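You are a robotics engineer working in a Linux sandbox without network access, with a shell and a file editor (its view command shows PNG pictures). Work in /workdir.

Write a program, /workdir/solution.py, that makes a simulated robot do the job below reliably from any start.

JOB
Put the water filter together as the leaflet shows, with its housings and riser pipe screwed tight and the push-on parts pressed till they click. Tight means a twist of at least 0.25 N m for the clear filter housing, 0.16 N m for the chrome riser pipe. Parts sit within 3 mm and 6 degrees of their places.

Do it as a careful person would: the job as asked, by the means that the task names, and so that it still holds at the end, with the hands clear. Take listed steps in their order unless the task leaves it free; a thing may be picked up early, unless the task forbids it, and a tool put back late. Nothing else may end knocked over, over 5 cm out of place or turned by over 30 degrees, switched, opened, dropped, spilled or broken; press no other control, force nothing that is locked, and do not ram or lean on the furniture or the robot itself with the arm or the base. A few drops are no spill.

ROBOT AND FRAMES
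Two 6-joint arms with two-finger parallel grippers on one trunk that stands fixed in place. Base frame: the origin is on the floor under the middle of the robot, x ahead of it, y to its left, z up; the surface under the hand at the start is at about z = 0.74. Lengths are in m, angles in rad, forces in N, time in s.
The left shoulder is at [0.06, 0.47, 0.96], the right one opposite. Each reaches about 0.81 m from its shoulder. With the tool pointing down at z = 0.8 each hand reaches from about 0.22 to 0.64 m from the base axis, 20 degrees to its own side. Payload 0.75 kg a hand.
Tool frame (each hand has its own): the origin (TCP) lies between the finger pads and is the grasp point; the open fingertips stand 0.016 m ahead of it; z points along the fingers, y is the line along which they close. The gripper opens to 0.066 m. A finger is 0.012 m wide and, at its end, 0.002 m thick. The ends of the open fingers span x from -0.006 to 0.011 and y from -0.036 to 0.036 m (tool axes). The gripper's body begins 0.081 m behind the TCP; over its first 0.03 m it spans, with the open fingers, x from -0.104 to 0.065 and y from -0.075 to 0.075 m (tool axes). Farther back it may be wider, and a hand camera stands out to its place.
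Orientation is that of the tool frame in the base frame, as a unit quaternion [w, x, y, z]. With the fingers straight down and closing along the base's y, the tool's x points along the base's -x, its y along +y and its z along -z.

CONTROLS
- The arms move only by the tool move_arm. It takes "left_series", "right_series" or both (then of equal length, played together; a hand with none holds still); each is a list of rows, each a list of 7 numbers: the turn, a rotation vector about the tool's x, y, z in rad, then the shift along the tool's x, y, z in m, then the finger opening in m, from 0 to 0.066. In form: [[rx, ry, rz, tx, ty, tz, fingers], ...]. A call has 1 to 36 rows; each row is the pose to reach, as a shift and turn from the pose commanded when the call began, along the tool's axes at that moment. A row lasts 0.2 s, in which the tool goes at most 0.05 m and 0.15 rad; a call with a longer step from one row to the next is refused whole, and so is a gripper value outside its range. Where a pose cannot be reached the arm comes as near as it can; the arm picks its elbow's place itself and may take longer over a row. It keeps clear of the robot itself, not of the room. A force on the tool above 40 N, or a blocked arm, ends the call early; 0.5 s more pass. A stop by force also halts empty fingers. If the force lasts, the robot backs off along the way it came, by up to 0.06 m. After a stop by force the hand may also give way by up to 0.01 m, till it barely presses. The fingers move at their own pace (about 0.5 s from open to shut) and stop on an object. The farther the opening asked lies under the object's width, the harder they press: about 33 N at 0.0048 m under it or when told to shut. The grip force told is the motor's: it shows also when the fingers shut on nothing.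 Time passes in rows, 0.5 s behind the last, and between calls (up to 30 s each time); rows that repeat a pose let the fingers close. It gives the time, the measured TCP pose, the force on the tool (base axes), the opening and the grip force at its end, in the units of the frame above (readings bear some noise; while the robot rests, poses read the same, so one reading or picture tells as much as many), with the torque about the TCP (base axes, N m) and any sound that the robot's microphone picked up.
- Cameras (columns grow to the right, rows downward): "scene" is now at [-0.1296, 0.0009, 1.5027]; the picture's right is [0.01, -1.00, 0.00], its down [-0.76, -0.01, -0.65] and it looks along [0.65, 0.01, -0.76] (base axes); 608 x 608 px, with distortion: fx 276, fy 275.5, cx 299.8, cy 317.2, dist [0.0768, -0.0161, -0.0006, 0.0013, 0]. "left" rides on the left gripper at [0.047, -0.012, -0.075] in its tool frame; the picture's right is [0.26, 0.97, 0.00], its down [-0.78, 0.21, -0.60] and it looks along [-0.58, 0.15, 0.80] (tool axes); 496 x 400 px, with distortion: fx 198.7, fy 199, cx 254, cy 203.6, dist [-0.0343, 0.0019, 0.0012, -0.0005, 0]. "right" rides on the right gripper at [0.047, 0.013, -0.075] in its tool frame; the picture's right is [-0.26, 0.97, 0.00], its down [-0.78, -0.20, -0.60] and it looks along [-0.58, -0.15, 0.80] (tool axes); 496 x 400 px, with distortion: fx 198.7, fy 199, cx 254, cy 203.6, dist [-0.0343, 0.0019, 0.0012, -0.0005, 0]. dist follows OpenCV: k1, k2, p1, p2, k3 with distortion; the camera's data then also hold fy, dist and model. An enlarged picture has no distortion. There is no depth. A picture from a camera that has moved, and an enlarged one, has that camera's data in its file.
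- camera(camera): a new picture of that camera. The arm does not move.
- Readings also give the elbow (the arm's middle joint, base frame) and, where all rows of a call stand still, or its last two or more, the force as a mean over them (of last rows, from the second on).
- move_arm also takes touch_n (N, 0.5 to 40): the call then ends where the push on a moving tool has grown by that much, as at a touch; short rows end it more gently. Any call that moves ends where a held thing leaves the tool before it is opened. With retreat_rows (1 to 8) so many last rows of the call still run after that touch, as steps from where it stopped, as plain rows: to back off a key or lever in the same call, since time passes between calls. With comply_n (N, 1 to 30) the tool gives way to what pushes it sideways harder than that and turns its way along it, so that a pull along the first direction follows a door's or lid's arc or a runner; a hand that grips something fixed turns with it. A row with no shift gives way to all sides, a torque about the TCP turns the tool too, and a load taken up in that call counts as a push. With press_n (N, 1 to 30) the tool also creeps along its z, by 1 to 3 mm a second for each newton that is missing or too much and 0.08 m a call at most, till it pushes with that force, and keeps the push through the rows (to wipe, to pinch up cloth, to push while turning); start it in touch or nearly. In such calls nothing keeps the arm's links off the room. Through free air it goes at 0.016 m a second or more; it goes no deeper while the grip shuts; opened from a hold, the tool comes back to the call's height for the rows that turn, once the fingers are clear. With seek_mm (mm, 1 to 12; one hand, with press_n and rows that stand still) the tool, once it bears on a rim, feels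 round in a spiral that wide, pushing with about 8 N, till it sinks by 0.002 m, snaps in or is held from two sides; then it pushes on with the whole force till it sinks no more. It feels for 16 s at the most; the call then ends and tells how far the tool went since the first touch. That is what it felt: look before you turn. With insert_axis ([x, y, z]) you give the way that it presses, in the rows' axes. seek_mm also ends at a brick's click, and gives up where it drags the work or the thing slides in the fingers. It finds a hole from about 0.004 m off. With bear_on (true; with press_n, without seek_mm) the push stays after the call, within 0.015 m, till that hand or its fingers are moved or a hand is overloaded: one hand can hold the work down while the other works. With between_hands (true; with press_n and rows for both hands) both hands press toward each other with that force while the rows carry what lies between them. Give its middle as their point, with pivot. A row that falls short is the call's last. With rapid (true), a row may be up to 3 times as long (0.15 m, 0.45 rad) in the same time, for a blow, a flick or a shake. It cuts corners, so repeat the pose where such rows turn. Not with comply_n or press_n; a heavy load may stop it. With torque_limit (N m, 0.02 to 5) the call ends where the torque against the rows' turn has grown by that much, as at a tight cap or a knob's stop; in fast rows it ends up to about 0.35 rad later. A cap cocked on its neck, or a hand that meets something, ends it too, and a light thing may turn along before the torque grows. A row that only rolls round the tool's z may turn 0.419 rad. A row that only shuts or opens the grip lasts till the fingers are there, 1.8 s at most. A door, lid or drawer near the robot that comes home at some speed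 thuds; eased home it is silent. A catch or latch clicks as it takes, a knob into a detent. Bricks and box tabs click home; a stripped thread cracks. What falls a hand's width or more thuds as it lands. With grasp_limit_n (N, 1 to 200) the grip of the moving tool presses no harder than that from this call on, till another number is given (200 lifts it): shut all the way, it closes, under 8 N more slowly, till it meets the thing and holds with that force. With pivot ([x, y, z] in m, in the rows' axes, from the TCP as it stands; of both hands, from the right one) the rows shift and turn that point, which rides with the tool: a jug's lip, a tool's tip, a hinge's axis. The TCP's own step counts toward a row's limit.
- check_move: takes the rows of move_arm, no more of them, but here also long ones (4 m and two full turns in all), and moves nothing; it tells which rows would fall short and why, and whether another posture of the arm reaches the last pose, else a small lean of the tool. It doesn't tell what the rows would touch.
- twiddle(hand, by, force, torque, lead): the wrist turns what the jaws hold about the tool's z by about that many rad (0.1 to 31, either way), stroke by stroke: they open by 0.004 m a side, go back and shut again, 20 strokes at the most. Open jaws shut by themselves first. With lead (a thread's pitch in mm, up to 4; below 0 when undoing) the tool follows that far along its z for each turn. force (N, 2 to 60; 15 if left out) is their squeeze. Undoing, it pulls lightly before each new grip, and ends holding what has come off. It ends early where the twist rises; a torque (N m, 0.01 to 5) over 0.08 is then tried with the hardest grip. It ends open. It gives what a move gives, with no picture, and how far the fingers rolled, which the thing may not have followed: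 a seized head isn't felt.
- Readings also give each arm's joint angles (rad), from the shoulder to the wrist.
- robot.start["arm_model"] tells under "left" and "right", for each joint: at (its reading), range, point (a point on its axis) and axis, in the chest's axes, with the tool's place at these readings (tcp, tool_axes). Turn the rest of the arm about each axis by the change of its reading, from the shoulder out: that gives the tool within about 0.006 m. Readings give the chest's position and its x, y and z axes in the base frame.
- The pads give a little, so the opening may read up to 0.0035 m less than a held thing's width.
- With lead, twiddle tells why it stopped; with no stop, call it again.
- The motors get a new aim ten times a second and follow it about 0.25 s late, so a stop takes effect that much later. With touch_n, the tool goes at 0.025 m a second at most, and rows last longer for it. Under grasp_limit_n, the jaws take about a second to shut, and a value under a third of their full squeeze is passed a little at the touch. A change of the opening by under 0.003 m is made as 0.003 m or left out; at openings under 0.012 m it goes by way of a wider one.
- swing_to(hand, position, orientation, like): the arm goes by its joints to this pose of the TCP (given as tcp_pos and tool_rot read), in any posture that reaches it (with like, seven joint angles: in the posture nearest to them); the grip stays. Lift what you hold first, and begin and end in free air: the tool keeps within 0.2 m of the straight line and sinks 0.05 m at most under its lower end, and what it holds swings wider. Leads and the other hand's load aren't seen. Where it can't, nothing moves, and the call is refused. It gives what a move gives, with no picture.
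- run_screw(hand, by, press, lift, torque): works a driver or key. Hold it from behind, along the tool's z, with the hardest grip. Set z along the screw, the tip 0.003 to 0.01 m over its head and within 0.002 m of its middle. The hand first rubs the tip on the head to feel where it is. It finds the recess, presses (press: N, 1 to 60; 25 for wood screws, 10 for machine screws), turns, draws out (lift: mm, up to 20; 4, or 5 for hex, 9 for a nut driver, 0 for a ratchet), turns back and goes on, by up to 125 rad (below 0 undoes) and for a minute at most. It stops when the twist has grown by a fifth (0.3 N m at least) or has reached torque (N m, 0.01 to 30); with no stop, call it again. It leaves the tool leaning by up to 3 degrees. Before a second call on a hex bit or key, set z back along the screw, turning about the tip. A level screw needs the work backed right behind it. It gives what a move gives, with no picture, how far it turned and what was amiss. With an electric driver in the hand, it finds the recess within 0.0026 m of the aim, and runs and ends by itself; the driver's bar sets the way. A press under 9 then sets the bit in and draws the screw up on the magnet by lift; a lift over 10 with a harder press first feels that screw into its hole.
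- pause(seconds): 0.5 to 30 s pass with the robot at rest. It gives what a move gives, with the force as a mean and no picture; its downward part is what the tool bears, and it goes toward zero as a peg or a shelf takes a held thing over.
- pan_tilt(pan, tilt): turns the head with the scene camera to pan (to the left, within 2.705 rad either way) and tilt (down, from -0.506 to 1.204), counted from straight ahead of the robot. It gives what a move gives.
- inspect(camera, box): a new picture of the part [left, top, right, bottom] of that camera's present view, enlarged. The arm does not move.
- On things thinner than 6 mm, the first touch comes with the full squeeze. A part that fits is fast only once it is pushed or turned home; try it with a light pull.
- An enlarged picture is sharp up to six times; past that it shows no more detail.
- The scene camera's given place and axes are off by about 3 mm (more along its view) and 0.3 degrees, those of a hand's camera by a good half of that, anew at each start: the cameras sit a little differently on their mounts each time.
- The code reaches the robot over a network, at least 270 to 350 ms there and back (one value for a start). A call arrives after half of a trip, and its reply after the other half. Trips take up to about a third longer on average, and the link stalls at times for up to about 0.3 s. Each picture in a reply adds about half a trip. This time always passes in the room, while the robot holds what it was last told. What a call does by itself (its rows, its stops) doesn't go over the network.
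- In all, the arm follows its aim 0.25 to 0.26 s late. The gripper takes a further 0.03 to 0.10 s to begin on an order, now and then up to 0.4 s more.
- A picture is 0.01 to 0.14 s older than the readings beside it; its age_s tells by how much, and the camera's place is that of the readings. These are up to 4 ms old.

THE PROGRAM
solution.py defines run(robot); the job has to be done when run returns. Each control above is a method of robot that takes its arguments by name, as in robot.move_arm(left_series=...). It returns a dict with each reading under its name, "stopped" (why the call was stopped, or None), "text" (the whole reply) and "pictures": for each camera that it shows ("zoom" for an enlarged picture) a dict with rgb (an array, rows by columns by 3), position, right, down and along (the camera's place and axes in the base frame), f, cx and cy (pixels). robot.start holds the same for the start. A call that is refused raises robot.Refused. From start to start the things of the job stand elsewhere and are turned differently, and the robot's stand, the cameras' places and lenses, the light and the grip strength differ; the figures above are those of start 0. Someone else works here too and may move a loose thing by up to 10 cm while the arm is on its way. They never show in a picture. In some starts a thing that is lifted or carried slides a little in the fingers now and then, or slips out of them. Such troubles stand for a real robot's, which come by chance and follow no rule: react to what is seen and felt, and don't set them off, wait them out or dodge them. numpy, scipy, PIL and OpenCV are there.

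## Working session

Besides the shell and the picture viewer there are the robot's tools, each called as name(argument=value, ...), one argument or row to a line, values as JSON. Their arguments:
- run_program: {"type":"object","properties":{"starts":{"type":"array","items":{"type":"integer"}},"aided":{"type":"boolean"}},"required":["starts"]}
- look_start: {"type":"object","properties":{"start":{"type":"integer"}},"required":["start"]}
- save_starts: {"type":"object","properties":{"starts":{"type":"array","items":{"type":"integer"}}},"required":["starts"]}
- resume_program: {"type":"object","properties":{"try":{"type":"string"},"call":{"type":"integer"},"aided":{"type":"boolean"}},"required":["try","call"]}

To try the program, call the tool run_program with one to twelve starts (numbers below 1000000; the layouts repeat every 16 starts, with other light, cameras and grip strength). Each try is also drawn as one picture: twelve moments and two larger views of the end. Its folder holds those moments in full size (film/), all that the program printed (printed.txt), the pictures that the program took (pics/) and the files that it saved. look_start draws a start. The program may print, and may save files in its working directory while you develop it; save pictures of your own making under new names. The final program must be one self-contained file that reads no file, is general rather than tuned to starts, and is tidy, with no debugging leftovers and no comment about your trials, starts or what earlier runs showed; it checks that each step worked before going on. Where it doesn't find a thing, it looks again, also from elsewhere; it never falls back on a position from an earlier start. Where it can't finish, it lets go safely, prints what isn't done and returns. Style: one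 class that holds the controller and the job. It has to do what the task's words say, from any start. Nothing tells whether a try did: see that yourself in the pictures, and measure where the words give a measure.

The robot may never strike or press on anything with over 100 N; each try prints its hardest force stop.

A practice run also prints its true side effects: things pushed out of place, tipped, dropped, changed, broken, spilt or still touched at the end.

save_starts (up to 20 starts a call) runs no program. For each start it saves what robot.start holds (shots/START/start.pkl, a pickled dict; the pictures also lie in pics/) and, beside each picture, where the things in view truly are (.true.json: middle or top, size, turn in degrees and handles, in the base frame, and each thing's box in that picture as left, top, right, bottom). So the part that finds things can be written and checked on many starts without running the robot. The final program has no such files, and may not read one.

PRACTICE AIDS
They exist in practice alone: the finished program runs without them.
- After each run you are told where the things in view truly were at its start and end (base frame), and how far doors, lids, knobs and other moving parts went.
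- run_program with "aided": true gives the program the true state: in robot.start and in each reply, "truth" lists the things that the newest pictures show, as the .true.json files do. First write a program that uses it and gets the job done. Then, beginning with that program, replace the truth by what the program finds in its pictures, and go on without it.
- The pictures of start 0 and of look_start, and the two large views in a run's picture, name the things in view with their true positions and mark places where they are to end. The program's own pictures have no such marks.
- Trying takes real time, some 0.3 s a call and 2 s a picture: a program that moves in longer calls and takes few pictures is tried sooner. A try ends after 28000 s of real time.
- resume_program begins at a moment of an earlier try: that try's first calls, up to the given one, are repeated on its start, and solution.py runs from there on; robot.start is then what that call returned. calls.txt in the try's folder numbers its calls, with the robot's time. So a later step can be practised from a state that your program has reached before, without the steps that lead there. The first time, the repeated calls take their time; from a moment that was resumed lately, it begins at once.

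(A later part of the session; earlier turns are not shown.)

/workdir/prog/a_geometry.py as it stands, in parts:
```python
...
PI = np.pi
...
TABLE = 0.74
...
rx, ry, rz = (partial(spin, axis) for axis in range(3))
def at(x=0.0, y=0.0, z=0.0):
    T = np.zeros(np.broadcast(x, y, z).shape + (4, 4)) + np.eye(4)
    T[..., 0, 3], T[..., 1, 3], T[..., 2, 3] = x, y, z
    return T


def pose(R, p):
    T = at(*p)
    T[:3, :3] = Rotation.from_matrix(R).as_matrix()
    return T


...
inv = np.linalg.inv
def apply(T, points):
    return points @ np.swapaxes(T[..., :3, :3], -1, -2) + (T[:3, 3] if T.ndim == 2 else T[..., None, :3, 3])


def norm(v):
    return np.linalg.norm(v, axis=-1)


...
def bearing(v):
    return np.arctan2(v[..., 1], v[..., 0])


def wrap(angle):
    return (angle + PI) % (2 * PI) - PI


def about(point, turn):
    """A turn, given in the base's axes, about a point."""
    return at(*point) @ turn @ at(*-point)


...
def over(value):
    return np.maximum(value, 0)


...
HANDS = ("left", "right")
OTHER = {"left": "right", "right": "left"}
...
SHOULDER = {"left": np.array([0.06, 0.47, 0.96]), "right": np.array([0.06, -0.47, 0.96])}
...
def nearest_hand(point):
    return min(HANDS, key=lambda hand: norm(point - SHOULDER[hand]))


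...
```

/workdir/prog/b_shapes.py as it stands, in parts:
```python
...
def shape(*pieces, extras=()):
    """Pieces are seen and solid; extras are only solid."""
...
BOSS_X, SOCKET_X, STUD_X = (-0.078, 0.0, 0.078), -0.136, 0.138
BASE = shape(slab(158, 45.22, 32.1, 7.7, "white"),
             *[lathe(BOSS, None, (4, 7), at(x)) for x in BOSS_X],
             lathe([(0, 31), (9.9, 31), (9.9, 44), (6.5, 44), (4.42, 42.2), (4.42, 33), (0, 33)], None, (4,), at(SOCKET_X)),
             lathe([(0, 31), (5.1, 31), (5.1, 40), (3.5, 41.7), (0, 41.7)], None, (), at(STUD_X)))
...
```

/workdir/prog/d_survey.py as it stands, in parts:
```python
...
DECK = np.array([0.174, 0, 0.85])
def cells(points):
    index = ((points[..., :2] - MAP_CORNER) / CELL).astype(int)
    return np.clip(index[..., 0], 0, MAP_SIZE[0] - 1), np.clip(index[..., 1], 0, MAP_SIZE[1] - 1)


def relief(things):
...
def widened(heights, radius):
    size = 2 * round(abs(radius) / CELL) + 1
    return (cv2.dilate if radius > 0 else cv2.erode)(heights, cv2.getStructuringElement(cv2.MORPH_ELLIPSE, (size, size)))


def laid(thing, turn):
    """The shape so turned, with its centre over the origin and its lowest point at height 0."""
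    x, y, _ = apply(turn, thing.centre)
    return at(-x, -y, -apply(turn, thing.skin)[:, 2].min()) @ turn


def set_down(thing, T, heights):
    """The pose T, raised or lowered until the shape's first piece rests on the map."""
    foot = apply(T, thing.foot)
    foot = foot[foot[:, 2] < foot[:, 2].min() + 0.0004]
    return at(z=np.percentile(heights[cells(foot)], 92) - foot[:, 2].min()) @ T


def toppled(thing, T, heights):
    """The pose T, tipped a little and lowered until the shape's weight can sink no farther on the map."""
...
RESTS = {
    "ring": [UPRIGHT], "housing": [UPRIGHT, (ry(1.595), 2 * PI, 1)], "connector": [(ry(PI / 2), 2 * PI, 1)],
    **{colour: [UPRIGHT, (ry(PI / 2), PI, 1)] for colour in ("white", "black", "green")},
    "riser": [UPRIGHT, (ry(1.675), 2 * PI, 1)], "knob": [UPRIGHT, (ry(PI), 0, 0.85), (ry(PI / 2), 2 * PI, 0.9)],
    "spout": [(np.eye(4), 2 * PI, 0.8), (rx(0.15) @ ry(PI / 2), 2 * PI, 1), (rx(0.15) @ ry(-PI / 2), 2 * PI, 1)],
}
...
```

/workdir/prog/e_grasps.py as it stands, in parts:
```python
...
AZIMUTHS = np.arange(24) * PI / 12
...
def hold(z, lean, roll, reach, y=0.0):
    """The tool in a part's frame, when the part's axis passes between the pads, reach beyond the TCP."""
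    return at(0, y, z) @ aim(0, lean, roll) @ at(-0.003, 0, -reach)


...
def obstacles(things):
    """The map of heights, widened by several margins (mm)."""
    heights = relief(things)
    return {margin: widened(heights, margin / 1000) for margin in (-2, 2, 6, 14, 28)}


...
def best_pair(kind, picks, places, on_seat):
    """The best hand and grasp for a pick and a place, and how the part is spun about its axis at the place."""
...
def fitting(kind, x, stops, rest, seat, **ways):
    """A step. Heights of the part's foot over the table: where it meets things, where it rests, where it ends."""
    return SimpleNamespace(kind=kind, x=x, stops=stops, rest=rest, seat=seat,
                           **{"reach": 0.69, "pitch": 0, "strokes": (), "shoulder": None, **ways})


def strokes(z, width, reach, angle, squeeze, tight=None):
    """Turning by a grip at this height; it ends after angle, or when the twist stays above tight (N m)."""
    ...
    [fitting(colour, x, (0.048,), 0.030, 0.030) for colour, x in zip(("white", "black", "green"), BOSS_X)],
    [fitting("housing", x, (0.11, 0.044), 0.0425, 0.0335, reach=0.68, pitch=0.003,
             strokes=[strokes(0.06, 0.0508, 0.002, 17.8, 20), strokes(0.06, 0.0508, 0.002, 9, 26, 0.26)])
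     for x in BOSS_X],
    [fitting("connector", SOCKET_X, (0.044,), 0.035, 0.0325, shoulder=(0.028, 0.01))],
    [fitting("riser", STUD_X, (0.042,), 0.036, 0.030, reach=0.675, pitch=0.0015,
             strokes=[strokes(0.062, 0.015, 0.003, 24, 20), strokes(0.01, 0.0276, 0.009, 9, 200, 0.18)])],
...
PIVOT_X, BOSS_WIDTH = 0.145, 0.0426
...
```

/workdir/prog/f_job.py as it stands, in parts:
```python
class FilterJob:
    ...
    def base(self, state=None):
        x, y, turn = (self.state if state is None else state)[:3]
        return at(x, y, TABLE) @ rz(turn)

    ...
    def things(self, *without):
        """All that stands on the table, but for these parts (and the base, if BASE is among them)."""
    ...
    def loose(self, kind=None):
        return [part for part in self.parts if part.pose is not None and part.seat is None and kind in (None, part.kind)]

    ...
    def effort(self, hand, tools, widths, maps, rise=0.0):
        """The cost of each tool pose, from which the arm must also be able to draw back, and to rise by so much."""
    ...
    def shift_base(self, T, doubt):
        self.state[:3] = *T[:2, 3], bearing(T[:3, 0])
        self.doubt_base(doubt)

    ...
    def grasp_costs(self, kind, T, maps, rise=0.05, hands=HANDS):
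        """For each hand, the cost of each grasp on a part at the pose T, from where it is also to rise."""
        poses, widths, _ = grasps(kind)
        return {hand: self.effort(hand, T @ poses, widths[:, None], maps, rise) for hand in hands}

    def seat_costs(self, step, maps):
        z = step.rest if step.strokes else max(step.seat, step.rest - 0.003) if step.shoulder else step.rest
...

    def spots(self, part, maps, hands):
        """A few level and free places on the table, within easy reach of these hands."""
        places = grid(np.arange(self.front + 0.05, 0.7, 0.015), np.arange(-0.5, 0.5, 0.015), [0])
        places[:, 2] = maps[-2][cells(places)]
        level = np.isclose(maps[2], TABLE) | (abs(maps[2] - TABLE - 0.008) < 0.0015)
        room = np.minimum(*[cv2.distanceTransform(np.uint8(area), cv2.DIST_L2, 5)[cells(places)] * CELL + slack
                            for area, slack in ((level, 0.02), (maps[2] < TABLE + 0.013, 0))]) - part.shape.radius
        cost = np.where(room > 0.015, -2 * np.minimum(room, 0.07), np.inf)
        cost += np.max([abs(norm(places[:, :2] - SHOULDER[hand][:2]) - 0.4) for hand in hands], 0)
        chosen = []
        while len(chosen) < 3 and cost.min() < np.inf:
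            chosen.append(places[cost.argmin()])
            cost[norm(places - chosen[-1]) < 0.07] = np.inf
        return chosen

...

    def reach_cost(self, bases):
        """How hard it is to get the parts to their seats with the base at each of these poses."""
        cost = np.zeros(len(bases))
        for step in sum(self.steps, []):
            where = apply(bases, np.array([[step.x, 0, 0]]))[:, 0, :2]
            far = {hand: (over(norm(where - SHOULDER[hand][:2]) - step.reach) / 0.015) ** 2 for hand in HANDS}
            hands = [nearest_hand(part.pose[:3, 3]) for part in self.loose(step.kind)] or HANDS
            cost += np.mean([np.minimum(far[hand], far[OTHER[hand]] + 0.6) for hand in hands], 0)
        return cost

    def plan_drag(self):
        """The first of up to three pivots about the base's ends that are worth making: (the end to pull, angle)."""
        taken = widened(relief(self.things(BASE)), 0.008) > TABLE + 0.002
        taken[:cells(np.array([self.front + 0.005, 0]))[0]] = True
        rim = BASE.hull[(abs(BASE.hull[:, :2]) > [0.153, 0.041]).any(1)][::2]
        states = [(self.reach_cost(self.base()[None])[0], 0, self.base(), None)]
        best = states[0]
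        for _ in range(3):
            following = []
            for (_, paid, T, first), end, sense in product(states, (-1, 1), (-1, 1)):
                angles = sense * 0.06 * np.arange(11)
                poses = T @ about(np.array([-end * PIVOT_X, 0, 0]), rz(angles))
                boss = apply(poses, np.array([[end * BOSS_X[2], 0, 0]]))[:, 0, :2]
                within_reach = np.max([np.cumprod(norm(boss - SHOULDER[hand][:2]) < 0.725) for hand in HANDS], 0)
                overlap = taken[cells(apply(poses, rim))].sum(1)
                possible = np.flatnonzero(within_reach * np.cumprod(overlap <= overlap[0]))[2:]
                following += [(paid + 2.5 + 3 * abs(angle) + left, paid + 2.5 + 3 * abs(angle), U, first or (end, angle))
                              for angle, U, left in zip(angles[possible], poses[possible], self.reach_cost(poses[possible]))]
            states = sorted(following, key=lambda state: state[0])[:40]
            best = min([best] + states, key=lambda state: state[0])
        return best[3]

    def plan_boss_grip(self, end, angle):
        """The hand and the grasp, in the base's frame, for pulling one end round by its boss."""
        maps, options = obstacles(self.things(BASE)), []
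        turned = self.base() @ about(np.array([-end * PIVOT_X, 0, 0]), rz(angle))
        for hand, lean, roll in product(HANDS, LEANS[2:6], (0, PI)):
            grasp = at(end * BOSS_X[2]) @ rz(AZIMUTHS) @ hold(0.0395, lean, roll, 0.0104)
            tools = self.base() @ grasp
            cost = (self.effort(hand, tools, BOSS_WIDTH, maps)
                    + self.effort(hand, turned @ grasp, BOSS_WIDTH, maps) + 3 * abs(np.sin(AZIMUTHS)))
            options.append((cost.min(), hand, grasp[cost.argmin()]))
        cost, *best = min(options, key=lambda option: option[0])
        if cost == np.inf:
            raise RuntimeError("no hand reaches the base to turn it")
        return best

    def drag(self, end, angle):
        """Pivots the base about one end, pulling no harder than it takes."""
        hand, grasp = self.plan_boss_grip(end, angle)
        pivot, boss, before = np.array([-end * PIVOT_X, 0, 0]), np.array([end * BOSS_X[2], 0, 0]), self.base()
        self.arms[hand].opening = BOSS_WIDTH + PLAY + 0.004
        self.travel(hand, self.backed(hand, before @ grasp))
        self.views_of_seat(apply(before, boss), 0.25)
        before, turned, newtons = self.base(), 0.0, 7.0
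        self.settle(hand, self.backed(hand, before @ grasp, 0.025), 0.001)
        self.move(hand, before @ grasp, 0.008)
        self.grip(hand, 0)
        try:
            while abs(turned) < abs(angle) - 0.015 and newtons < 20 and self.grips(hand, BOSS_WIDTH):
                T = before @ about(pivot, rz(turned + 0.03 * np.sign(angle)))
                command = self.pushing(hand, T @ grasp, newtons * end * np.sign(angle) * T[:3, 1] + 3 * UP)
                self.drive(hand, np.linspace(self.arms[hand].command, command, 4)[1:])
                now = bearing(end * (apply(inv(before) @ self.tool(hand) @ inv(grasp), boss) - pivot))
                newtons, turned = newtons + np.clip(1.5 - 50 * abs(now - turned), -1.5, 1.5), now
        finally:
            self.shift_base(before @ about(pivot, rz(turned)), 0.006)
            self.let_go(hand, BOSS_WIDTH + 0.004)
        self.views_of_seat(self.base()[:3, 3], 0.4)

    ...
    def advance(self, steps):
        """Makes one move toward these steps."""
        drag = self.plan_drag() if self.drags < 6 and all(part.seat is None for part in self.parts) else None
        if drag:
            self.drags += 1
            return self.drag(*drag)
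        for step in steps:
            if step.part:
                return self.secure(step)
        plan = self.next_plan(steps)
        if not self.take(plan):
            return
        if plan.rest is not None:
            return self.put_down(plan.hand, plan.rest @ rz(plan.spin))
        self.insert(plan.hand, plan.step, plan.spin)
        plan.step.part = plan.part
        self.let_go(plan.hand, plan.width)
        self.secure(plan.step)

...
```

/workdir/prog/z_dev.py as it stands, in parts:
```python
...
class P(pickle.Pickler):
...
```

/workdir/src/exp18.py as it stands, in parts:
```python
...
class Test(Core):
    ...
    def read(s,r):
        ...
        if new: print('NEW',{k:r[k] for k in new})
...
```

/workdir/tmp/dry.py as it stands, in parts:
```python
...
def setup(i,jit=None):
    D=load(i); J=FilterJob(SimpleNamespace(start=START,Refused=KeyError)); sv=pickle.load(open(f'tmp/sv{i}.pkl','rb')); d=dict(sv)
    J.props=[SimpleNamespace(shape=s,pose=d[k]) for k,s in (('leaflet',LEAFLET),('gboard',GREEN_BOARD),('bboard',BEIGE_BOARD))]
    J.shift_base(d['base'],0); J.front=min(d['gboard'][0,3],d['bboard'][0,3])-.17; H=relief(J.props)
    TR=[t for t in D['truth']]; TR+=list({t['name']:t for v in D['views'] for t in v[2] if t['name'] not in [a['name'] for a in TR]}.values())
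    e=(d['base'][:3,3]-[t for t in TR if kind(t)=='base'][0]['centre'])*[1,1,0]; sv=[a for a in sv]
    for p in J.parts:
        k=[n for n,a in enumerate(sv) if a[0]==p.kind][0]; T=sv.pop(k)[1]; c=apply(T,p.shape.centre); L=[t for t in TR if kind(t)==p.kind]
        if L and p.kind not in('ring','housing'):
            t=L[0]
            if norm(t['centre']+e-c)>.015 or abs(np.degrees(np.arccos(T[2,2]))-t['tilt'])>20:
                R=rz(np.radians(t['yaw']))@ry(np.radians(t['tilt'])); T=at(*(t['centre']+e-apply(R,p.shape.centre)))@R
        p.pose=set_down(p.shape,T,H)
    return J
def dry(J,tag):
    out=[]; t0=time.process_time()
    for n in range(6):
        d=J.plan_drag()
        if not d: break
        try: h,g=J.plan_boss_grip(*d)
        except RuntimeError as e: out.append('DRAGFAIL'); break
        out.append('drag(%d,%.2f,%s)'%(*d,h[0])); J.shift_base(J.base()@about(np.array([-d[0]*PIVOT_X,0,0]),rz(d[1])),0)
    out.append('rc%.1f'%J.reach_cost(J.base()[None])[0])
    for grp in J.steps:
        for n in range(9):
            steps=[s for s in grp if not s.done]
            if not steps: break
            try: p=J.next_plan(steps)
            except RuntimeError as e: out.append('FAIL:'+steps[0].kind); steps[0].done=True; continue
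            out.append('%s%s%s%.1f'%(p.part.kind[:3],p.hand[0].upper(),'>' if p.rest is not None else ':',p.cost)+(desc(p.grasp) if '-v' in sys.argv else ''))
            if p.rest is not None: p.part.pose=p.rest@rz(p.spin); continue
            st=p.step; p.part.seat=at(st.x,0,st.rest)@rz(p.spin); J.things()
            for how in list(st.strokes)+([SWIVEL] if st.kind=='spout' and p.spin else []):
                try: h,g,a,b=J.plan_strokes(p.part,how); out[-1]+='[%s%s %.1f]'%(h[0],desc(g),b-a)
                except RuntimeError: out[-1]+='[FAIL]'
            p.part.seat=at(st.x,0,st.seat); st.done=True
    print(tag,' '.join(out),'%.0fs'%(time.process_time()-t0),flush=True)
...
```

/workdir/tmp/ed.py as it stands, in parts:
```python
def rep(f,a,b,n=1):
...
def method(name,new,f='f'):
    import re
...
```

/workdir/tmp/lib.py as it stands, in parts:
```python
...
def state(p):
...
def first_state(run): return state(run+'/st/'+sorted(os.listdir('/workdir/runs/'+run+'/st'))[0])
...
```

```bash
cd /workdir; cat > /tmp/e.py <<'EOF'
exec(open('/workdir/tmp/ed.py').read())
rep('f','''    """A step. Heights of the part's foot over the table: where it meets things, where it rests, where it ends."""
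    return SimpleNamespace(kind=kind, x=x, stops=stops, rest=rest, seat=seat,
                           **{"reach": 0.69, "pitch": 0, "strokes": (), "shoulder": None, **ways})''' ,'X') if 0 else None
rep('e','''    """A step. Heights of the part's foot over the table: where it meets things, where it rests, where it ends."""
    return SimpleNamespace(kind=kind, x=x, stops=stops, rest=rest, seat=seat,
                           **{"reach": 0.69, "pitch": 0, "strokes": (), "shoulder": None, **ways})''',
'''    """A step. Heights of the part's foot over the table: where it meets things, where it rests, where it ends.

    reach is how far from a shoulder its seat may lie; behind is the same for a seat behind the housings.
    """
    return SimpleNamespace(kind=kind, x=x, stops=stops, rest=rest, seat=seat,
                           **{"reach": 0.69, "behind": 0.69, "pitch": 0, "strokes": (), "shoulder": None, **ways})''')
rep('e','0.0425, 0.0335, reach=0.68,','0.0425, 0.0335, reach=0.67,')
rep('e','0.035, 0.0325, shoulder','0.035, 0.0325, behind=0.5, shoulder')
rep('e','0.036, 0.030, reach=0.675,','0.036, 0.030, reach=0.68, behind=0.44,')
method('reach_cost','''
    def reach_cost(self, bases):
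        """How hard it is to get the parts to their seats with the base at each of these poses."""
        cost = np.zeros(len(bases))
        for step in sum(self.steps, []):
            where, far = apply(bases, np.array([[step.x, 0, 0]]))[:, 0, :2], {}
            for hand in HANDS:
                way = where - SHOULDER[hand][:2]
                aside = abs(wrap(bearing(way) - bearing(where - bases[:, :2, 3])))
                far[hand] = (over(norm(way) - np.minimum(step.reach, step.behind + 0.16 * aside)) / 0.015) ** 2
            hands = [nearest_hand(part.pose[:3, 3]) for part in self.loose(step.kind)] or HANDS
            cost += np.mean([np.minimum(far[hand], far[OTHER[hand]] + 0.6) for hand in hands], 0)
        return cost
''')
method('plan_drag','''
    def plan_drag(self):
        """The first of up to three pivots about the base's ends that are worth making: end, angle, hand and grasp."""
        taken = widened(relief(self.things(BASE)), 0.008) > TABLE + 0.002
        taken[:cells(np.array([self.front + 0.005, 0]))[0]] = True
        rim = BASE.hull[(abs(BASE.hull[:, :2]) > [0.153, 0.041]).any(1)][::2]
        states, options, now = [(0, 0, self.base(), None)], [], self.reach_cost(self.base()[None])[0]
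        for _ in range(3 * (now > 3)):
            following = []
            for (_, paid, T, first), end, sense in product(states, (-1, 1), (-1, 1)):
                angles = sense * 0.06 * np.arange(11)
                poses = T @ about(np.array([-end * PIVOT_X, 0, 0]), rz(angles))
                boss = apply(poses, np.array([[end * BOSS_X[2], 0, 0]]))[:, 0, :2]
                within_reach = np.max([np.cumprod(norm(boss - SHOULDER[hand][:2]) < 0.735) for hand in HANDS], 0)
                overlap = taken[cells(apply(poses, rim))].sum(1)
                possible = np.flatnonzero(within_reach * np.cumprod(overlap <= overlap[0]))[2:]
                following += [(paid + 2.5 + 3 * abs(angle) + left, paid + 2.5 + 3 * abs(angle), U, first or (end, angle))
                              for angle, U, left in zip(angles[possible], poses[possible], self.reach_cost(poses[possible]))]
            states = sorted(following, key=lambda state: state[0])[:40]
            options += [(cost, first) for cost, _, _, first in states if cost < now]
        for first in dict.fromkeys(first for _, first in sorted(options)):
            cost, hand, grasp = self.plan_boss_grip(*first)
            if cost < np.inf:
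                return (*first, hand, grasp)
        return None
''')
method('plan_boss_grip','''
    def plan_boss_grip(self, end, angle):
        """The cost, the hand and the grasp, in the base's frame, for pulling one end round by its boss."""
        maps, options = obstacles(self.things(BASE)), []
        turned = self.base() @ about(np.array([-end * PIVOT_X, 0, 0]), rz(angle))
        for hand, lean, roll in product(HANDS, (0.4, 0.6, 0.7, 0.8, 0.9, 1.0), (0, PI)):
            grasp = at(end * BOSS_X[2]) @ rz(AZIMUTHS) @ hold(0.0395, lean, roll, 0.0104)
            cost = 3 * abs(np.sin(AZIMUTHS)) + sum(self.effort(hand, T @ grasp, BOSS_WIDTH, maps) for T in (self.base(), turned))
            options.append((cost.min(), hand, grasp[cost.argmin()]))
        return min(options, key=lambda option: option[0])
''')
rep('f','''    def drag(self, end, angle):
        """Pivots the base about one end, pulling no harder than it takes."""
        hand, grasp = self.plan_boss_grip(end, angle)
''','''    def drag(self, end, angle, hand, grasp):
        """Pivots the base about one end, pulling no harder than it takes."""
''')
rep('f','self.drags < 6','self.drags < 9')
EOF
python /tmp/e.py
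python - <<'EOF'
s=open('/workdir/tmp/dry.py').read()
s=s.replace("""        try: h,g=J.plan_boss_grip(*d)
        except RuntimeError as e: out.append('DRAGFAIL'); break
        out.append('drag(%d,%.2f,%s)'%(*d,h[0]))""","""        out.append('drag(%d,%.2f,%s)'%(*d[:2],d[2][0]))""")
open('/workdir/tmp/dry.py','w').write(s)
EOF
(python tmp/dry.py 0 1 2 3 4 5 6 7 > /tmp/d1.txt 2>&1 &) ; python tmp/dry.py 8 9 10 11 12 13 14 15 > /tmp/d2.txt 2>&1; sleep 15; cat /tmp/d1.txt /tmp/d2.txt
```

```text
0 rc1.2 rinL:0.5 rinL:0.5 rinL:1.4 blaR:0.2 greR:0.3 whiR:2.5 houL:0.6[lb0.6u 1.0][lb0.6u 1.0] houL:1.6[lb0.0d 2.4][lb0.0d 2.4] houL:2.1[lb0.0d 1.4][lb0.0d 1.4] conR>5.5 conL:2.4 risR:2.6[lb0.2u 1.0][lb0.8d 1.0] spoR>7.0 spoR:0.1 knoR:0.9 7s
1 rc0.6 rinL:1.3 rinL:1.3 rinL:1.3 whiR:0.3 blaR:0.2 greR:0.0 houL:0.6[rb0.0d 2.4][rb0.0d 2.4] houL:0.6[rb0.4d 1.8][rb0.4d 1.8] houL:0.6[lb0.6d 1.0][lb0.6d 1.0] conR>4.8 conL:1.5 risR:2.1[rb0.2d 1.4][rb0.8d 0.7] spoR:2.3 knoR:0.8 4s
2 drag(-1,-0.24,l) drag(1,-0.42,r) rc1.2 rinL:1.1 rinL:0.1 rinL:5.1 whiR:0.2 blaR:0.2 greR:0.3 houL:1.4[rb0.4d 1.4][rb0.4d 1.4] houL:0.6[lb0.6d 2.4][lb0.6d 2.4] houL>3.0 houR:0.6[rb0.6d 0.7][rb0.6d 0.7] conR:3.5 risR:1.2[rb0.8d 0.5][rb1.0d 0.5] spoR>9.2 spoR:5.9[rb0.4d 1.0] knoR:1.1 6s
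3 drag(1,0.48,r) rc3.4 rinL:1.4 rinL:1.9 rinL:1.7 greR:0.8 whiR:0.2 blaR:5.5 houL:0.7[rb0.2d 2.4][rb0.2d 2.4] houL:0.7[lb0.6d 1.0][lb0.6d 1.0] houL>5.0 houL:1.8[rb0.4d 1.0][rb0.4d 1.0] conR:4.3 risR>4.6 risL:0.3[lb0.8d 0.5][lb1.0d 0.5] spoR>5.1 spoL:0.5 knoR>3.0 knoL:1.2 6s
4 drag(-1,0.36,r) rc2.8 rinL:0.6 rinL:0.9 rinL:1.7 whiR:1.0 blaR:0.2 greR:0.2 houL:0.7[lb0.8d 0.5][lb0.8d 0.5] houL:0.6[rb0.6d 1.4][rb0.6d 1.4] houL:0.6[rb0.2d 1.8][rb0.2d 1.8] conR>6.7 conL:3.5 risR:2.5[rb0.2d 1.4][rb0.8d 0.7] spoR:3.5 knoR:0.8 4s
5 drag(-1,-0.42,r) rc1.2 rinL:0.8 rinL:1.3 rinL>4.1 rinR:1.3 blaR:0.2 greR:0.2 whiR:1.3 houL:1.4[rb0.4d 1.4][rb0.4d 1.4] houL:0.6[lb0.4d 1.8][lb0.4d 1.8] houL>2.8 houR:0.6[rb0.6u 0.5][rb0.6u 0.5] conR:3.4 risR:1.7[lb0.4d 2.4][lb0.8d 0.7] spoR:1.7 knoR:1.0 3s
6 rc0.6 rinL:0.4 rinL:0.9 rinL:1.2 whiR:0.2 blaR:0.1 greR:0.1 houL:0.6[rb0.0d 3.2][rb0.0d 3.2] houL:0.4[lb0.0d 2.4][lb0.0d 2.4] houL:0.4[lb0.0d 4.4][lb0.0d 4.4] FAIL:connector risR:1.7[rb0.2d 1.4][rb0.8d 0.7] spoR:3.1 knoR:0.8 4s
7 drag(-1,-0.60,l) rc0.1 rinL:1.3 rinL:0.7 rinL:0.7 whiR:0.4 blaR:0.2 greR:0.2 houL:1.0[rb0.6d 0.7][rb0.6d 0.7] houL:0.6[lb0.4d 2.4][lb0.4d 2.4] houL:0.4[lb0.2d 3.2][lb0.2d 3.2] conR:2.2 risR:1.9[lb0.2d 1.0][lb0.8d 0.7] spoR:5.0[lb0.0d 4.4] knoR:1.1 3s
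8 rc2.3 rinL:0.2 rinL:1.8 rinL>3.5 rinR:1.3 whiR:0.2 blaR:0.2 greR:1.2 houL:1.2[rb0.4d 2.4][rb0.4d 2.4] houL:0.6[rb0.4d 1.4][rb0.4d 1.4] houL>2.4 houR:0.6[rb0.6u 0.5][rb0.6u 0.5] conR>5.9 conR:2.4 risR:3.0[rb0.0d 1.0][rb0.8d 1.0] spoR:2.5 knoR:0.8 4s
9 drag(1,-0.12,r) rc1.2 rinL:1.1 rinL:0.5 rinL:2.7 greR:0.2 blaR:0.1 whiR:0.2 houL:0.6[rb0.2d 2.4][rb0.2d 2.4] houL:0.5[rb0.0d 2.4][rb0.0d 2.4] houL>2.1 houR:0.5[rb0.4d 1.0][rb0.4d 1.0] conR>7.5 conR:4.0 risR:1.2[rb0.8u 0.7][rb0.8u 0.5] spoR>3.6 spoR:0.2 knoR:1.0 7s
10 drag(1,0.12,l) rc2.4 rinL:0.3 rinL:0.5 rinL:0.8 greR:0.9 blaR:0.2 whiR:0.2 houL:0.6[lb0.6u 1.0][lb0.6u 1.0] houL>5.7 houL:0.7[lb0.0d 3.2][lb0.0d 3.2] houL:4.6[lb0.0d 1.8][lb0.0d 1.8] conR:2.9 risR>3.4 risL:0.5[lb0.6d 0.7][lb1.0d 0.5] spoR>8.1 spoL:4.6[lb0.4d 1.4] knoR>3.3 knoL:1.7 9s
11 rc1.2 rinL:0.3 rinL:0.7 rinL:0.8 blaR:0.3 greR:0.2 whiR>1.2 whiL:0.2 houL:0.5[lb0.2d 1.0][lb0.2d 1.0] houL:0.5[rb0.6d 1.8][rb0.6d 1.8] houL>1.8 houL:0.5[lb0.0u 1.8][lb0.0u 1.8] conR>5.0 conL:1.6 risR:3.5[rb0.2d 1.4][rb0.8d 0.7] spoR:4.4 knoR:0.9 5s
12 drag(-1,-0.12,r) rc1.2 rinL:0.7 rinL:0.2 rinL:4.0 whiR:0.2 blaR:0.1 greR:0.2 houL:0.7[rb0.4d 1.8][rb0.4d 1.8] houL:0.6[lb0.4d 1.8][lb0.4d 1.8] houL>4.2 houR:1.6[rb0.8d 0.7][rb0.8d 0.7] conR:4.0 risR:2.1[rb0.0u 1.4][lb0.8d 1.0] spoR:2.1 knoR:0.9 4s
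13 rc0.0 rinL:0.9 rinL:0.5 rinL:1.4 whiR:0.3 blaR:0.2 greR:0.2 houL:1.2[rb0.4d 1.4][rb0.4d 1.4] houL:0.6[lb0.4d 1.0][lb0.4d 1.0] houL:0.8[lb0.2d 1.0][lb0.2d 1.0] conR:4.5 risR>7.1 risL:1.7[lb0.2d 1.0][lb0.8d 1.0] spoR:3.2 knoR:1.0 4s
14 drag(1,-0.18,l) rc0.4 rinL:1.3 rinL:1.1 rinL:1.2 whiR:0.2 blaR:0.2 greR:0.1 houL:1.2[rb0.6d 1.0][rb0.6d 1.0] houL:0.6[rb0.4d 1.0][rb0.4d 1.0] houL:1.0[lb0.0d 1.0][lb0.0d 1.0] conR:2.7 risR:2.4[lb0.2d 1.0][lb0.8d 0.7] spoR:2.3 knoR:0.9 4s
15 rc2.4 rinL:0.2 rinL:0.5 rinL:0.7 blaR:0.3 whiR:0.2 greR>1.7 greL:0.0 houL:0.6[rb0.4d 1.8][rb0.4d 1.8] houL:0.5[lb0.0d 4.4][lb0.0d 4.4] houL:0.7[lb0.0d 2.4][lb0.0d 2.4] conR:2.9 risR>2.6 risL:0.0[lb0.2u 1.4][lb0.8d 1.0] spoR>5.3 spoL:2.7 knoR>2.4 knoL:0.8 10s
```

```bash
cd /workdir; cat > tmp/q2.py <<'EOF'
__name__='x'
exec(open('/workdir/tmp/dry.py').read())
J=setup(6)
for p in J.parts: print(p.kind, p.pose[:3,3]*1000, np.degrees(np.arccos(p.pose[2,2])).round(), np.degrees(bearing(p.pose[:3,2])).round())
for grp in J.steps[:3]:
    for st in grp:
        p=J.loose(st.kind)[0]; p.seat=at(st.x,0,st.seat)
p=J.loose('connector')[0]; st=J.steps[3][0]; maps=obstacles(J.things(p))
picks=J.grasp_costs('connector',p.pose,maps); places=J.seat_costs(st,maps)
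print({h:(np.isfinite(picks[h]).sum(),picks[h].min(),np.isfinite(places[h]).sum(),places[h].min()) for h in HANDS})
J2=first_state('038_start6') if 0 else state('036_start6/st/'+sorted(os.listdir('/workdir/runs/036_start6/st'))[0])
for p in J2.parts:
    if p.pose is not None: print(p.kind, p.pose[:3,3]*1000, np.degrees(np.arccos(p.pose[2,2])).round(), np.degrees(bearing(p.pose[:3,2])).round())
H=relief(J.things()); im=np.uint8(np.clip((H[100:500,150:750]-TABLE)*6000,0,255))[::-1,::-1]; cv2.imwrite('/tmp/m.png',cv2.resize(im,None,fx=2,fy=2,interpolation=0))
EOF
python tmp/q2.py
```

```text
ring [299.6 344.4 754.7] 2.0 -137.0
ring [297.2 266.4 755. ] 2.0 -137.0
ring [302.1 422.5 754.3] 3.0 -132.0
white [ 488.7 -203.2  746.8] 1.0 139.0
black [ 586.7 -176.6  740.3] 1.0 161.0
green [ 511.6 -128.6  740.2] 1.0 155.0
housing [430.3 416.9 748.2] 2.0 49.0
housing [424.5 260.8 749. ] 2.0 52.0
housing [426.8 338.7 748.7] 2.0 17.0
connector [ 422.6 -317.9  755.6] 89.0 151.0
riser [ 307.3 -333.8  761.9] 95.0 55.0
spout [ 377.6 -218.7  759.2] 91.0 -133.0
knob [ 380.1 -395.7  747. ] 1.0 -39.0
{'left': (np.int64(0), np.float64(inf), np.int64(331), np.float64(0.0)), 'right': (np.int64(50), np.float64(0.0), np.int64(0), np.float64(inf))}
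ring [395.7  96.1 770. ] 0.0 0.0
ring [365.2  24.3 770. ] 0.0 0.0
ring [334.8 -47.5 770. ] 0.0 0.0
white [395.7  96.1 770. ] 0.0 0.0
black [365.2  24.3 770. ] 0.0 0.0
green [334.8 -47.5 770. ] 0.0 0.0
housing [334.8 -47.5 773.5] 0.0 0.0
housing [365.2  24.3 773.5] 0.0 0.0
housing [419.9 260.9 749.9] 1.0 -176.0
connector [ 411.8 -318.7  758.2] 90.0 151.0
riser [ 297.6 -332.5  763.2] 95.0 53.0
spout [ 369.8 -220.5  760.6] 88.0 -130.0
knob [ 368.8 -396.7  749. ] 0.0 -165.0
```

View /tmp/m.png

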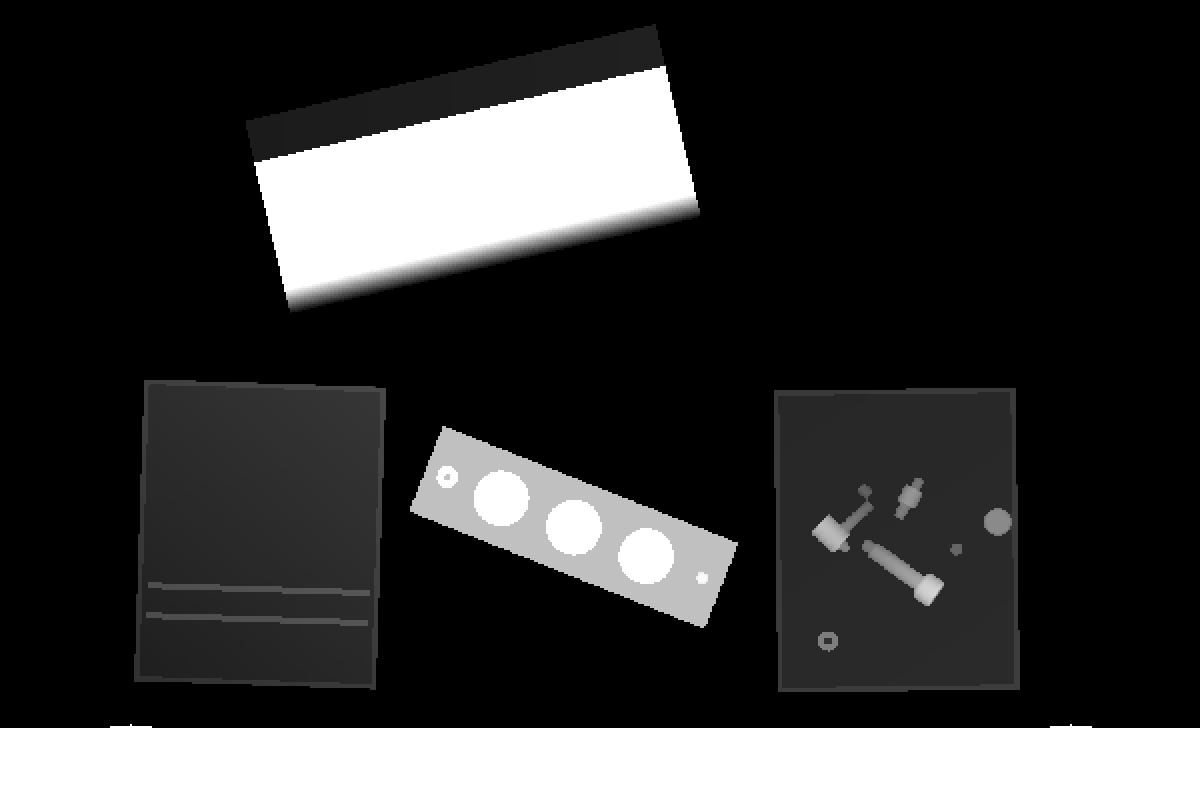

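```bash
cd /workdir; cat >> tmp/q2.py <<'EOF'
print('front',J.front,J2.front)
for spot in J.spots(p,maps,set(HANDS)):
    for turn,span,_ in RESTS['connector']:
        o=[]
        for heading in np.arange(0,span,PI/6):
            rest=at(*spot)@rz(heading)@laid(p.shape,turn); there=J.grasp_costs('connector',rest,maps)
            o.append('%.0f/%.0f'%(best_pair('connector',picks,there,False)['cost'],best_pair('connector',there,places,True)['cost']))
        print(spot*1000,*o)
EOF
python tmp/q2.py | tail -4
```

```text
front 0.19184712516069366 0.23279999999999992
[241.8  10.  740. ] inf/inf 4/inf inf/inf inf/inf inf/inf inf/inf inf/inf inf/inf inf/inf inf/inf inf/inf inf/inf
[256.8  85.  740. ] inf/inf inf/3 inf/2 inf/2 inf/inf inf/inf inf/inf inf/inf inf/inf inf/inf 2/inf 2/inf
[241.8 -65.  740. ] inf/inf inf/inf inf/inf inf/inf inf/inf inf/inf inf/inf inf/inf inf/inf inf/inf inf/inf inf/inf
```

```bash
cd /workdir; cat > /tmp/e.py <<'EOF'
exec(open('/workdir/tmp/ed.py').read())
rep('f','np.arange(self.front + 0.05, 0.7, 0.015)','np.arange(max(self.front + 0.05, DECK[0] + 0.11), 0.7, 0.015)')
rep('f','while len(chosen) < 3 and','while len(chosen) < 6 and')
EOF
python /tmp/e.py; sed -i 's/-.17; H=/-.135; H=/' tmp/dry.py
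cat > tmp/q3.py <<'EOF'
__name__='x'
exec(open('/workdir/tmp/dry.py').read())
for i in range(16):
    J=setup(i); f=lambda T:'%4d %4d %4d'%(T[0,3]*1000,T[1,3]*1000,np.degrees(bearing(T[:3,0])))
    print(i,'B',f(J.base()),'| L',f(J.props[0].pose),'| G',f(J.props[1].pose),'| b',f(J.props[2].pose),'|',*['%d,%d'%tuple(p.pose[:2,3]*1000) for p in J.parts[3:6]],'|',*['%d,%d'%tuple(apply(inv(J.props[2].pose),apply(p.pose,p.shape.centre))[:2]*1000) for p in J.parts[9:]])
EOF
python tmp/q3.py
```

```text
0 B  443   79 -167 | L  717  -33   -3 | G  454  362   11 | b  456 -272    0 | 521,-272 584,-321 643,-116 | 45,55 -7,24 -60,-75 25,-62
1 B  470  -21 -135 | L  685  -84   10 | G  388  307   -6 | b  403 -331    0 | 508,-259 526,-422 573,-287 | 27,-154 -119,-55 -85,-155 42,93
2 B  520  -17   -4 | L  734  -33    4 | G  485  266   -5 | b  498 -328    0 | 565,-303 615,-402 672,-163 | -118,83 21,-35 -160,44 -61,94
3 B  569  -75   25 | L  774   13   12 | G  548  274  -11 | b  557 -332    0 | 677,-414 814,-379 669,-345 | 50,-28 -44,79 -127,-99 -76,12
4 B  535  -59 -168 | L  757  -81   -3 | G  467  246    0 | b  492 -375   -1 | 568,-348 609,-470 681,-247 | -44,-13 23,88 0,-79 -118,-23
5 B  523   21  172 | L  725  -47   -5 | G  475  267    7 | b  461 -316   -3 | 776,-368 674,-302 661,-233 | -87,-116 49,65 -107,-72 -60,102
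6 B  374   28 -111 | L  639  107   13 | G  367  341   -1 | b  361 -294    0 | 488,-203 586,-176 511,-128 | 41,-13 -29,-2 21,46 16,-101
7 B  486  130 -174 | L  709   62   10 | G  414  348   -5 | b  433 -309    3 | 705,-305 566,-374 637,-273 | 12,86 24,-1 -29,-21 -104,-80
8 B  485  -69  160 | L  741 -140   15 | G  445  290   -7 | b  451 -331    0 | 717,-382 638,-223 623,-303 | -128,-78 33,69 -37,-60 -83,47
9 B  445  -43  -23 | L  697  -73    5 | G  434  267   -7 | b  430 -324    0 | 642,-266 525,-298 669,-361 | -60,60 104,-102 -94,-85 31,-65
10 B  457   40   23 | L  693  109   -7 | G  426  378    1 | b  421 -309    1 | 640,-169 529,-126 537,-205 | -101,118 -107,0 -110,-94 -32,-25
11 B  474   83 -134 | L  658   59   -4 | G  437  403   -1 | b  438 -238    2 | 521,-187 518,-300 672,-263 | 86,-114 -94,-66 -97,24 3,2
12 B  480  -33  162 | L  720   57    4 | G  434  265   10 | b  422 -316    2 | 700,-317 547,-255 655,-250 | 38,-120 -99,45 45,-60 -41,97
13 B  432    7  147 | L  698  180  -17 | G  433  288    4 | b  436 -279    0 | 736,-303 520,-293 558,-211 | -107,134 119,-109 -18,-65 -47,64
14 B  440  -26  169 | L  668  -48    1 | G  388  365  -10 | b  385 -305    0 | 561,-147 585,-204 512,-271 | -68,18 43,39 51,-41 35,-89
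15 B  458   80   75 | L  716  103   15 | G  443  383    0 | b  438 -231   -3 | 625,-122 544,-289 728,-220 | 10,-55 37,64 -100,-96 -49,-31
```

```bash
cd /workdir; cat > tmp/syn.py <<'EOF'
__name__='x'
exec(open('/workdir/tmp/dry.py').read())
@lru_cache(None)
def proto(i): return setup(i)
def synth(seed):
    R=np.random.default_rng(seed); J=setup(int(R.integers(16))); K=proto(int(R.integers(16))); B=J.props[2].pose
    for p in J.parts[3:6]+J.parts[9:]: p.old,p.pose=p.pose,None
    b0=J.base()
    for n in range(300):
        T=at(b0[0,3]+R.uniform(-.05,.05),b0[1,3]+R.uniform(-.08,.08),TABLE)@rz(R.uniform(-PI,PI))
        H=widened(relief(J.things(BASE)),.004); P=apply(T,BASE.hull)
        if H[cells(P)].max()<TABLE+.001 and P[:,0].min()>J.front+.02: J.shift_base(T,0); break
    for p in J.parts[3:6]+J.parts[9:]:
        H0=relief(J.props); H=widened(relief([t for t in J.things() if t not in J.props]),.012)
        for n in range(300):
            d=(R.uniform(.08,.29),R.uniform(-.13,.19)) if p in J.parts[3:6] else (R.uniform(-.135,.11),R.uniform(-.14,.12))
            turn=RESTS[p.kind][0 if p.kind in('white','black','green','knob','connector') else 1 if p.kind=='riser' else R.integers(1,3)][0]
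            T=set_down(p.shape,at(B[0,3]+d[0],B[1,3]+d[1],TABLE)@rz(R.uniform(-PI,PI))@laid(p.shape,turn),H0); P=apply(T,p.shape.hull)
            if H[cells(P)].max()<TABLE+.001 and H0[cells(P)].max()<TABLE+.013 and norm(P.mean(0)[:2]-SHOULDER['right'][:2])<.765 and (p not in J.parts[3:6] or np.ptp(H0[cells(P)])<.002): break
        p.pose=T if np.ptp(H0[cells(P)])<.002 else toppled(p.shape,T,H0)
    return J
if sys.argv[1]!='lib':
  for s in range(int(sys.argv[1]),int(sys.argv[2])):
    J=synth(s); dry(J,'%d B%d,%d,%d'%(s,*(J.state[:2]*1000),np.degrees(J.state[2])))
EOF
sed -i 's/if t not in J.props\]/if not any(t is a for a in J.props)]/; s/if p in J.parts\[3:6\] else/if HOLDS[p.kind] is CARTRIDGE_HOLDS else/; s/(p not in J.parts\[3:6\] or/(HOLDS[p.kind] is not CARTRIDGE_HOLDS or/' tmp/syn.py
(timeout 500 python tmp/syn.py 0 40 > /tmp/d1.txt 2>&1 &) ; timeout 500 python tmp/syn.py 40 80 > /tmp/d2.txt 2>&1; sleep 20; cat /tmp/d1.txt /tmp/d2.txt | wc -l;  cat /tmp/d1.txt /tmp/d2.txt | grep -E "FAIL|Error" | cut -c1-420
```

```text
80
22 B491,-105,-8 drag(-1,-0.60,l) rc3.8 rinL:0.7 rinL:0.2 rinL>3.5 rinR:1.3 greR:0.2 blaR:0.2 whiR:0.2 houL:0.6[lb0.4d 1.4][lb0.4d 1.4] houL>1.8 houR:0.6[rb0.6d 1.0][rb0.6d 1.0] houL>3.7 houR:0.6[rb0.4d 0.3][rb0.4d 0.3] conR:1.7 risR:1.1[rb0.8u 0.5][rb1.0d 0.3] spoR:5.6[FAIL] knoR:1.2 5s
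24 B404,28,-104 rc0.6 rinL:0.4 rinL:0.9 rinL:1.2 whiR:0.3 blaR:0.2 greR:0.1 houL:0.6[rb0.0d 2.4][rb0.0d 2.4] houL:0.5[lb0.0d 2.4][lb0.0d 2.4] houL:0.4[lb0.0d 1.8][lb0.0d 1.8] conR>4.6 conL:1.5 risR:1.3[rb0.2d 1.4][rb0.8d 1.0] FAIL:spout knoR:0.6 4s
42 B499,-80,-17 drag(-1,-0.48,l) rc3.0 rinL:0.4 rinL:1.8 rinL>3.7 rinR:1.4 greR:0.2 whiR:0.2 blaR:0.2 houL:0.6[lb0.6d 1.8][lb0.6d 1.8] houL>1.6 houR:0.6[rb0.6d 1.0][rb0.6d 1.0] houL>1.6 houR:0.6[rb0.4d 0.3][rb0.4d 0.3] conR:2.1 risR:3.5[rb0.8u 0.5][rb1.0d 0.3] spoR:7.3[FAIL] knoR:1.1 11s
55 B502,11,-3 drag(-1,-0.42,l) drag(1,-0.30,l) rc0.6 rinL:1.0 rinL:0.2 rinL:0.7 blaR:0.2 whiR:0.2 greR:0.3 houL:0.6[rb0.6d 1.0][rb0.6d 1.0] houL:0.4[lb0.2d 1.8][lb0.2d 1.8] houL>2.7 houR:0.7[rb0.8u 0.5][rb0.8u 0.5] conR>5.3 conR:2.0 risR:1.5[rb0.8u 0.5][rb1.0d 0.3] spoR:4.4[FAIL] knoR:1.1 4s
74 B571,-47,60 drag(1,0.42,r) rc3.2 rinL:0.5 rinL:1.7 rinL:2.7 greR:0.3 whiR:0.8 blaR:3.9 houL:0.8[rb0.4d 1.0][rb0.4d 1.0] houL:0.7[lb0.6d 0.7][lb0.6d 0.7] FAIL:housing conR:3.5 FAIL:riser spoR:7.2[lb0.4d 1.8] FAIL:knob 7s
```

```bash
cd /workdir; cat > tmp/q4.py <<'EOF'
import sys; sys.argv[1:]=['lib']
exec(open('/workdir/tmp/syn.py').read())
ims=[]
def spy(J,kinds):
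    f=J.next_plan
    def g(steps):
        try: return f(steps)
        except RuntimeError:
            st=steps[0]; p=J.loose(st.kind)[0]; maps=obstacles(J.things(p)); picks=J.grasp_costs(p.kind,p.pose,maps); places=J.seat_costs(st,maps)
            print(p.kind,st.x,{h:(int(np.isfinite(picks[h]).sum()),round(picks[h].min(),1),int(np.isfinite(places[h]).sum()),round(places[h].min(),1)) for h in HANDS},np.array(J.spots(p,maps,set(HANDS)))[:,:2].round(2).tolist())
            H=relief(J.things()); im=np.uint8(np.clip((H[100:500,150:750]-TABLE)*4000,0,255))[::-1,::-1]; ims.append(im); raise
    J.next_plan=g
for s in (24,74):
    J=synth(s); spy(J,0); dry(J,s)
cv2.imwrite('/tmp/m.png',np.hstack(ims[:2]))
EOF
python tmp/q4.py | cut -c1-300
```

```text
spout 0.138 {'left': (0, np.float64(inf), 402, np.float64(0.0)), 'right': (0, np.float64(inf), 2478, np.float64(0.0))} [[0.28, 0.01], [0.28, 0.09], [0.55, -0.0], [0.54, -0.08], [0.28, 0.16], [0.55, 0.07]]
24 rc0.6 rinL:0.4 rinL:0.9 rinL:1.2 whiR:0.3 blaR:0.2 greR:0.1 houL:0.6[rb0.0d 2.4][rb0.0d 2.4] houL:0.5[lb0.0d 2.4][lb0.0d 2.4] houL:0.4[lb0.0d 1.8][lb0.0d 1.8] conR>4.6 conL:1.5 risR:1.3[rb0.2d 1.4][rb0.8d 1.0] FAIL:spout knoR:0.6 5s
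housing -0.078 {'left': (4, np.float64(0.3), 0, np.float64(inf)), 'right': (0, np.float64(inf), 237, np.float64(0.4))} [[0.67, -0.0], [0.67, -0.08], [0.66, 0.07], [0.63, -0.14], [0.54, 0.49], [0.46, 0.49]]
riser 0.138 {'left': (0, np.float64(inf), 779, np.float64(0.0)), 'right': (36, np.float64(0.0), 0, np.float64(inf))} [[0.67, -0.0], [0.67, -0.08], [0.66, 0.07], [0.63, -0.14], [0.48, -0.33], [0.48, 0.49]]
knob 0.138 {'left': (0, np.float64(inf), 352, np.float64(0.2)), 'right': (125, np.float64(0.0), 38, np.float64(1.1))} [[0.64, -0.0], [0.64, -0.08], [0.66, 0.07], [0.46, 0.16], [0.63, -0.15], [0.61, 0.13]]
74 drag(1,0.42,r) rc3.2 rinL:0.5 rinL:1.7 rinL:2.7 greR:0.3 whiR:0.8 blaR:3.9 houL:0.8[rb0.4d 1.0][rb0.4d 1.0] houL:0.7[lb0.6d 0.7][lb0.6d 0.7] FAIL:housing conR:3.5 FAIL:riser spoR:7.2[lb0.4d 1.8] FAIL:knob 7s
```

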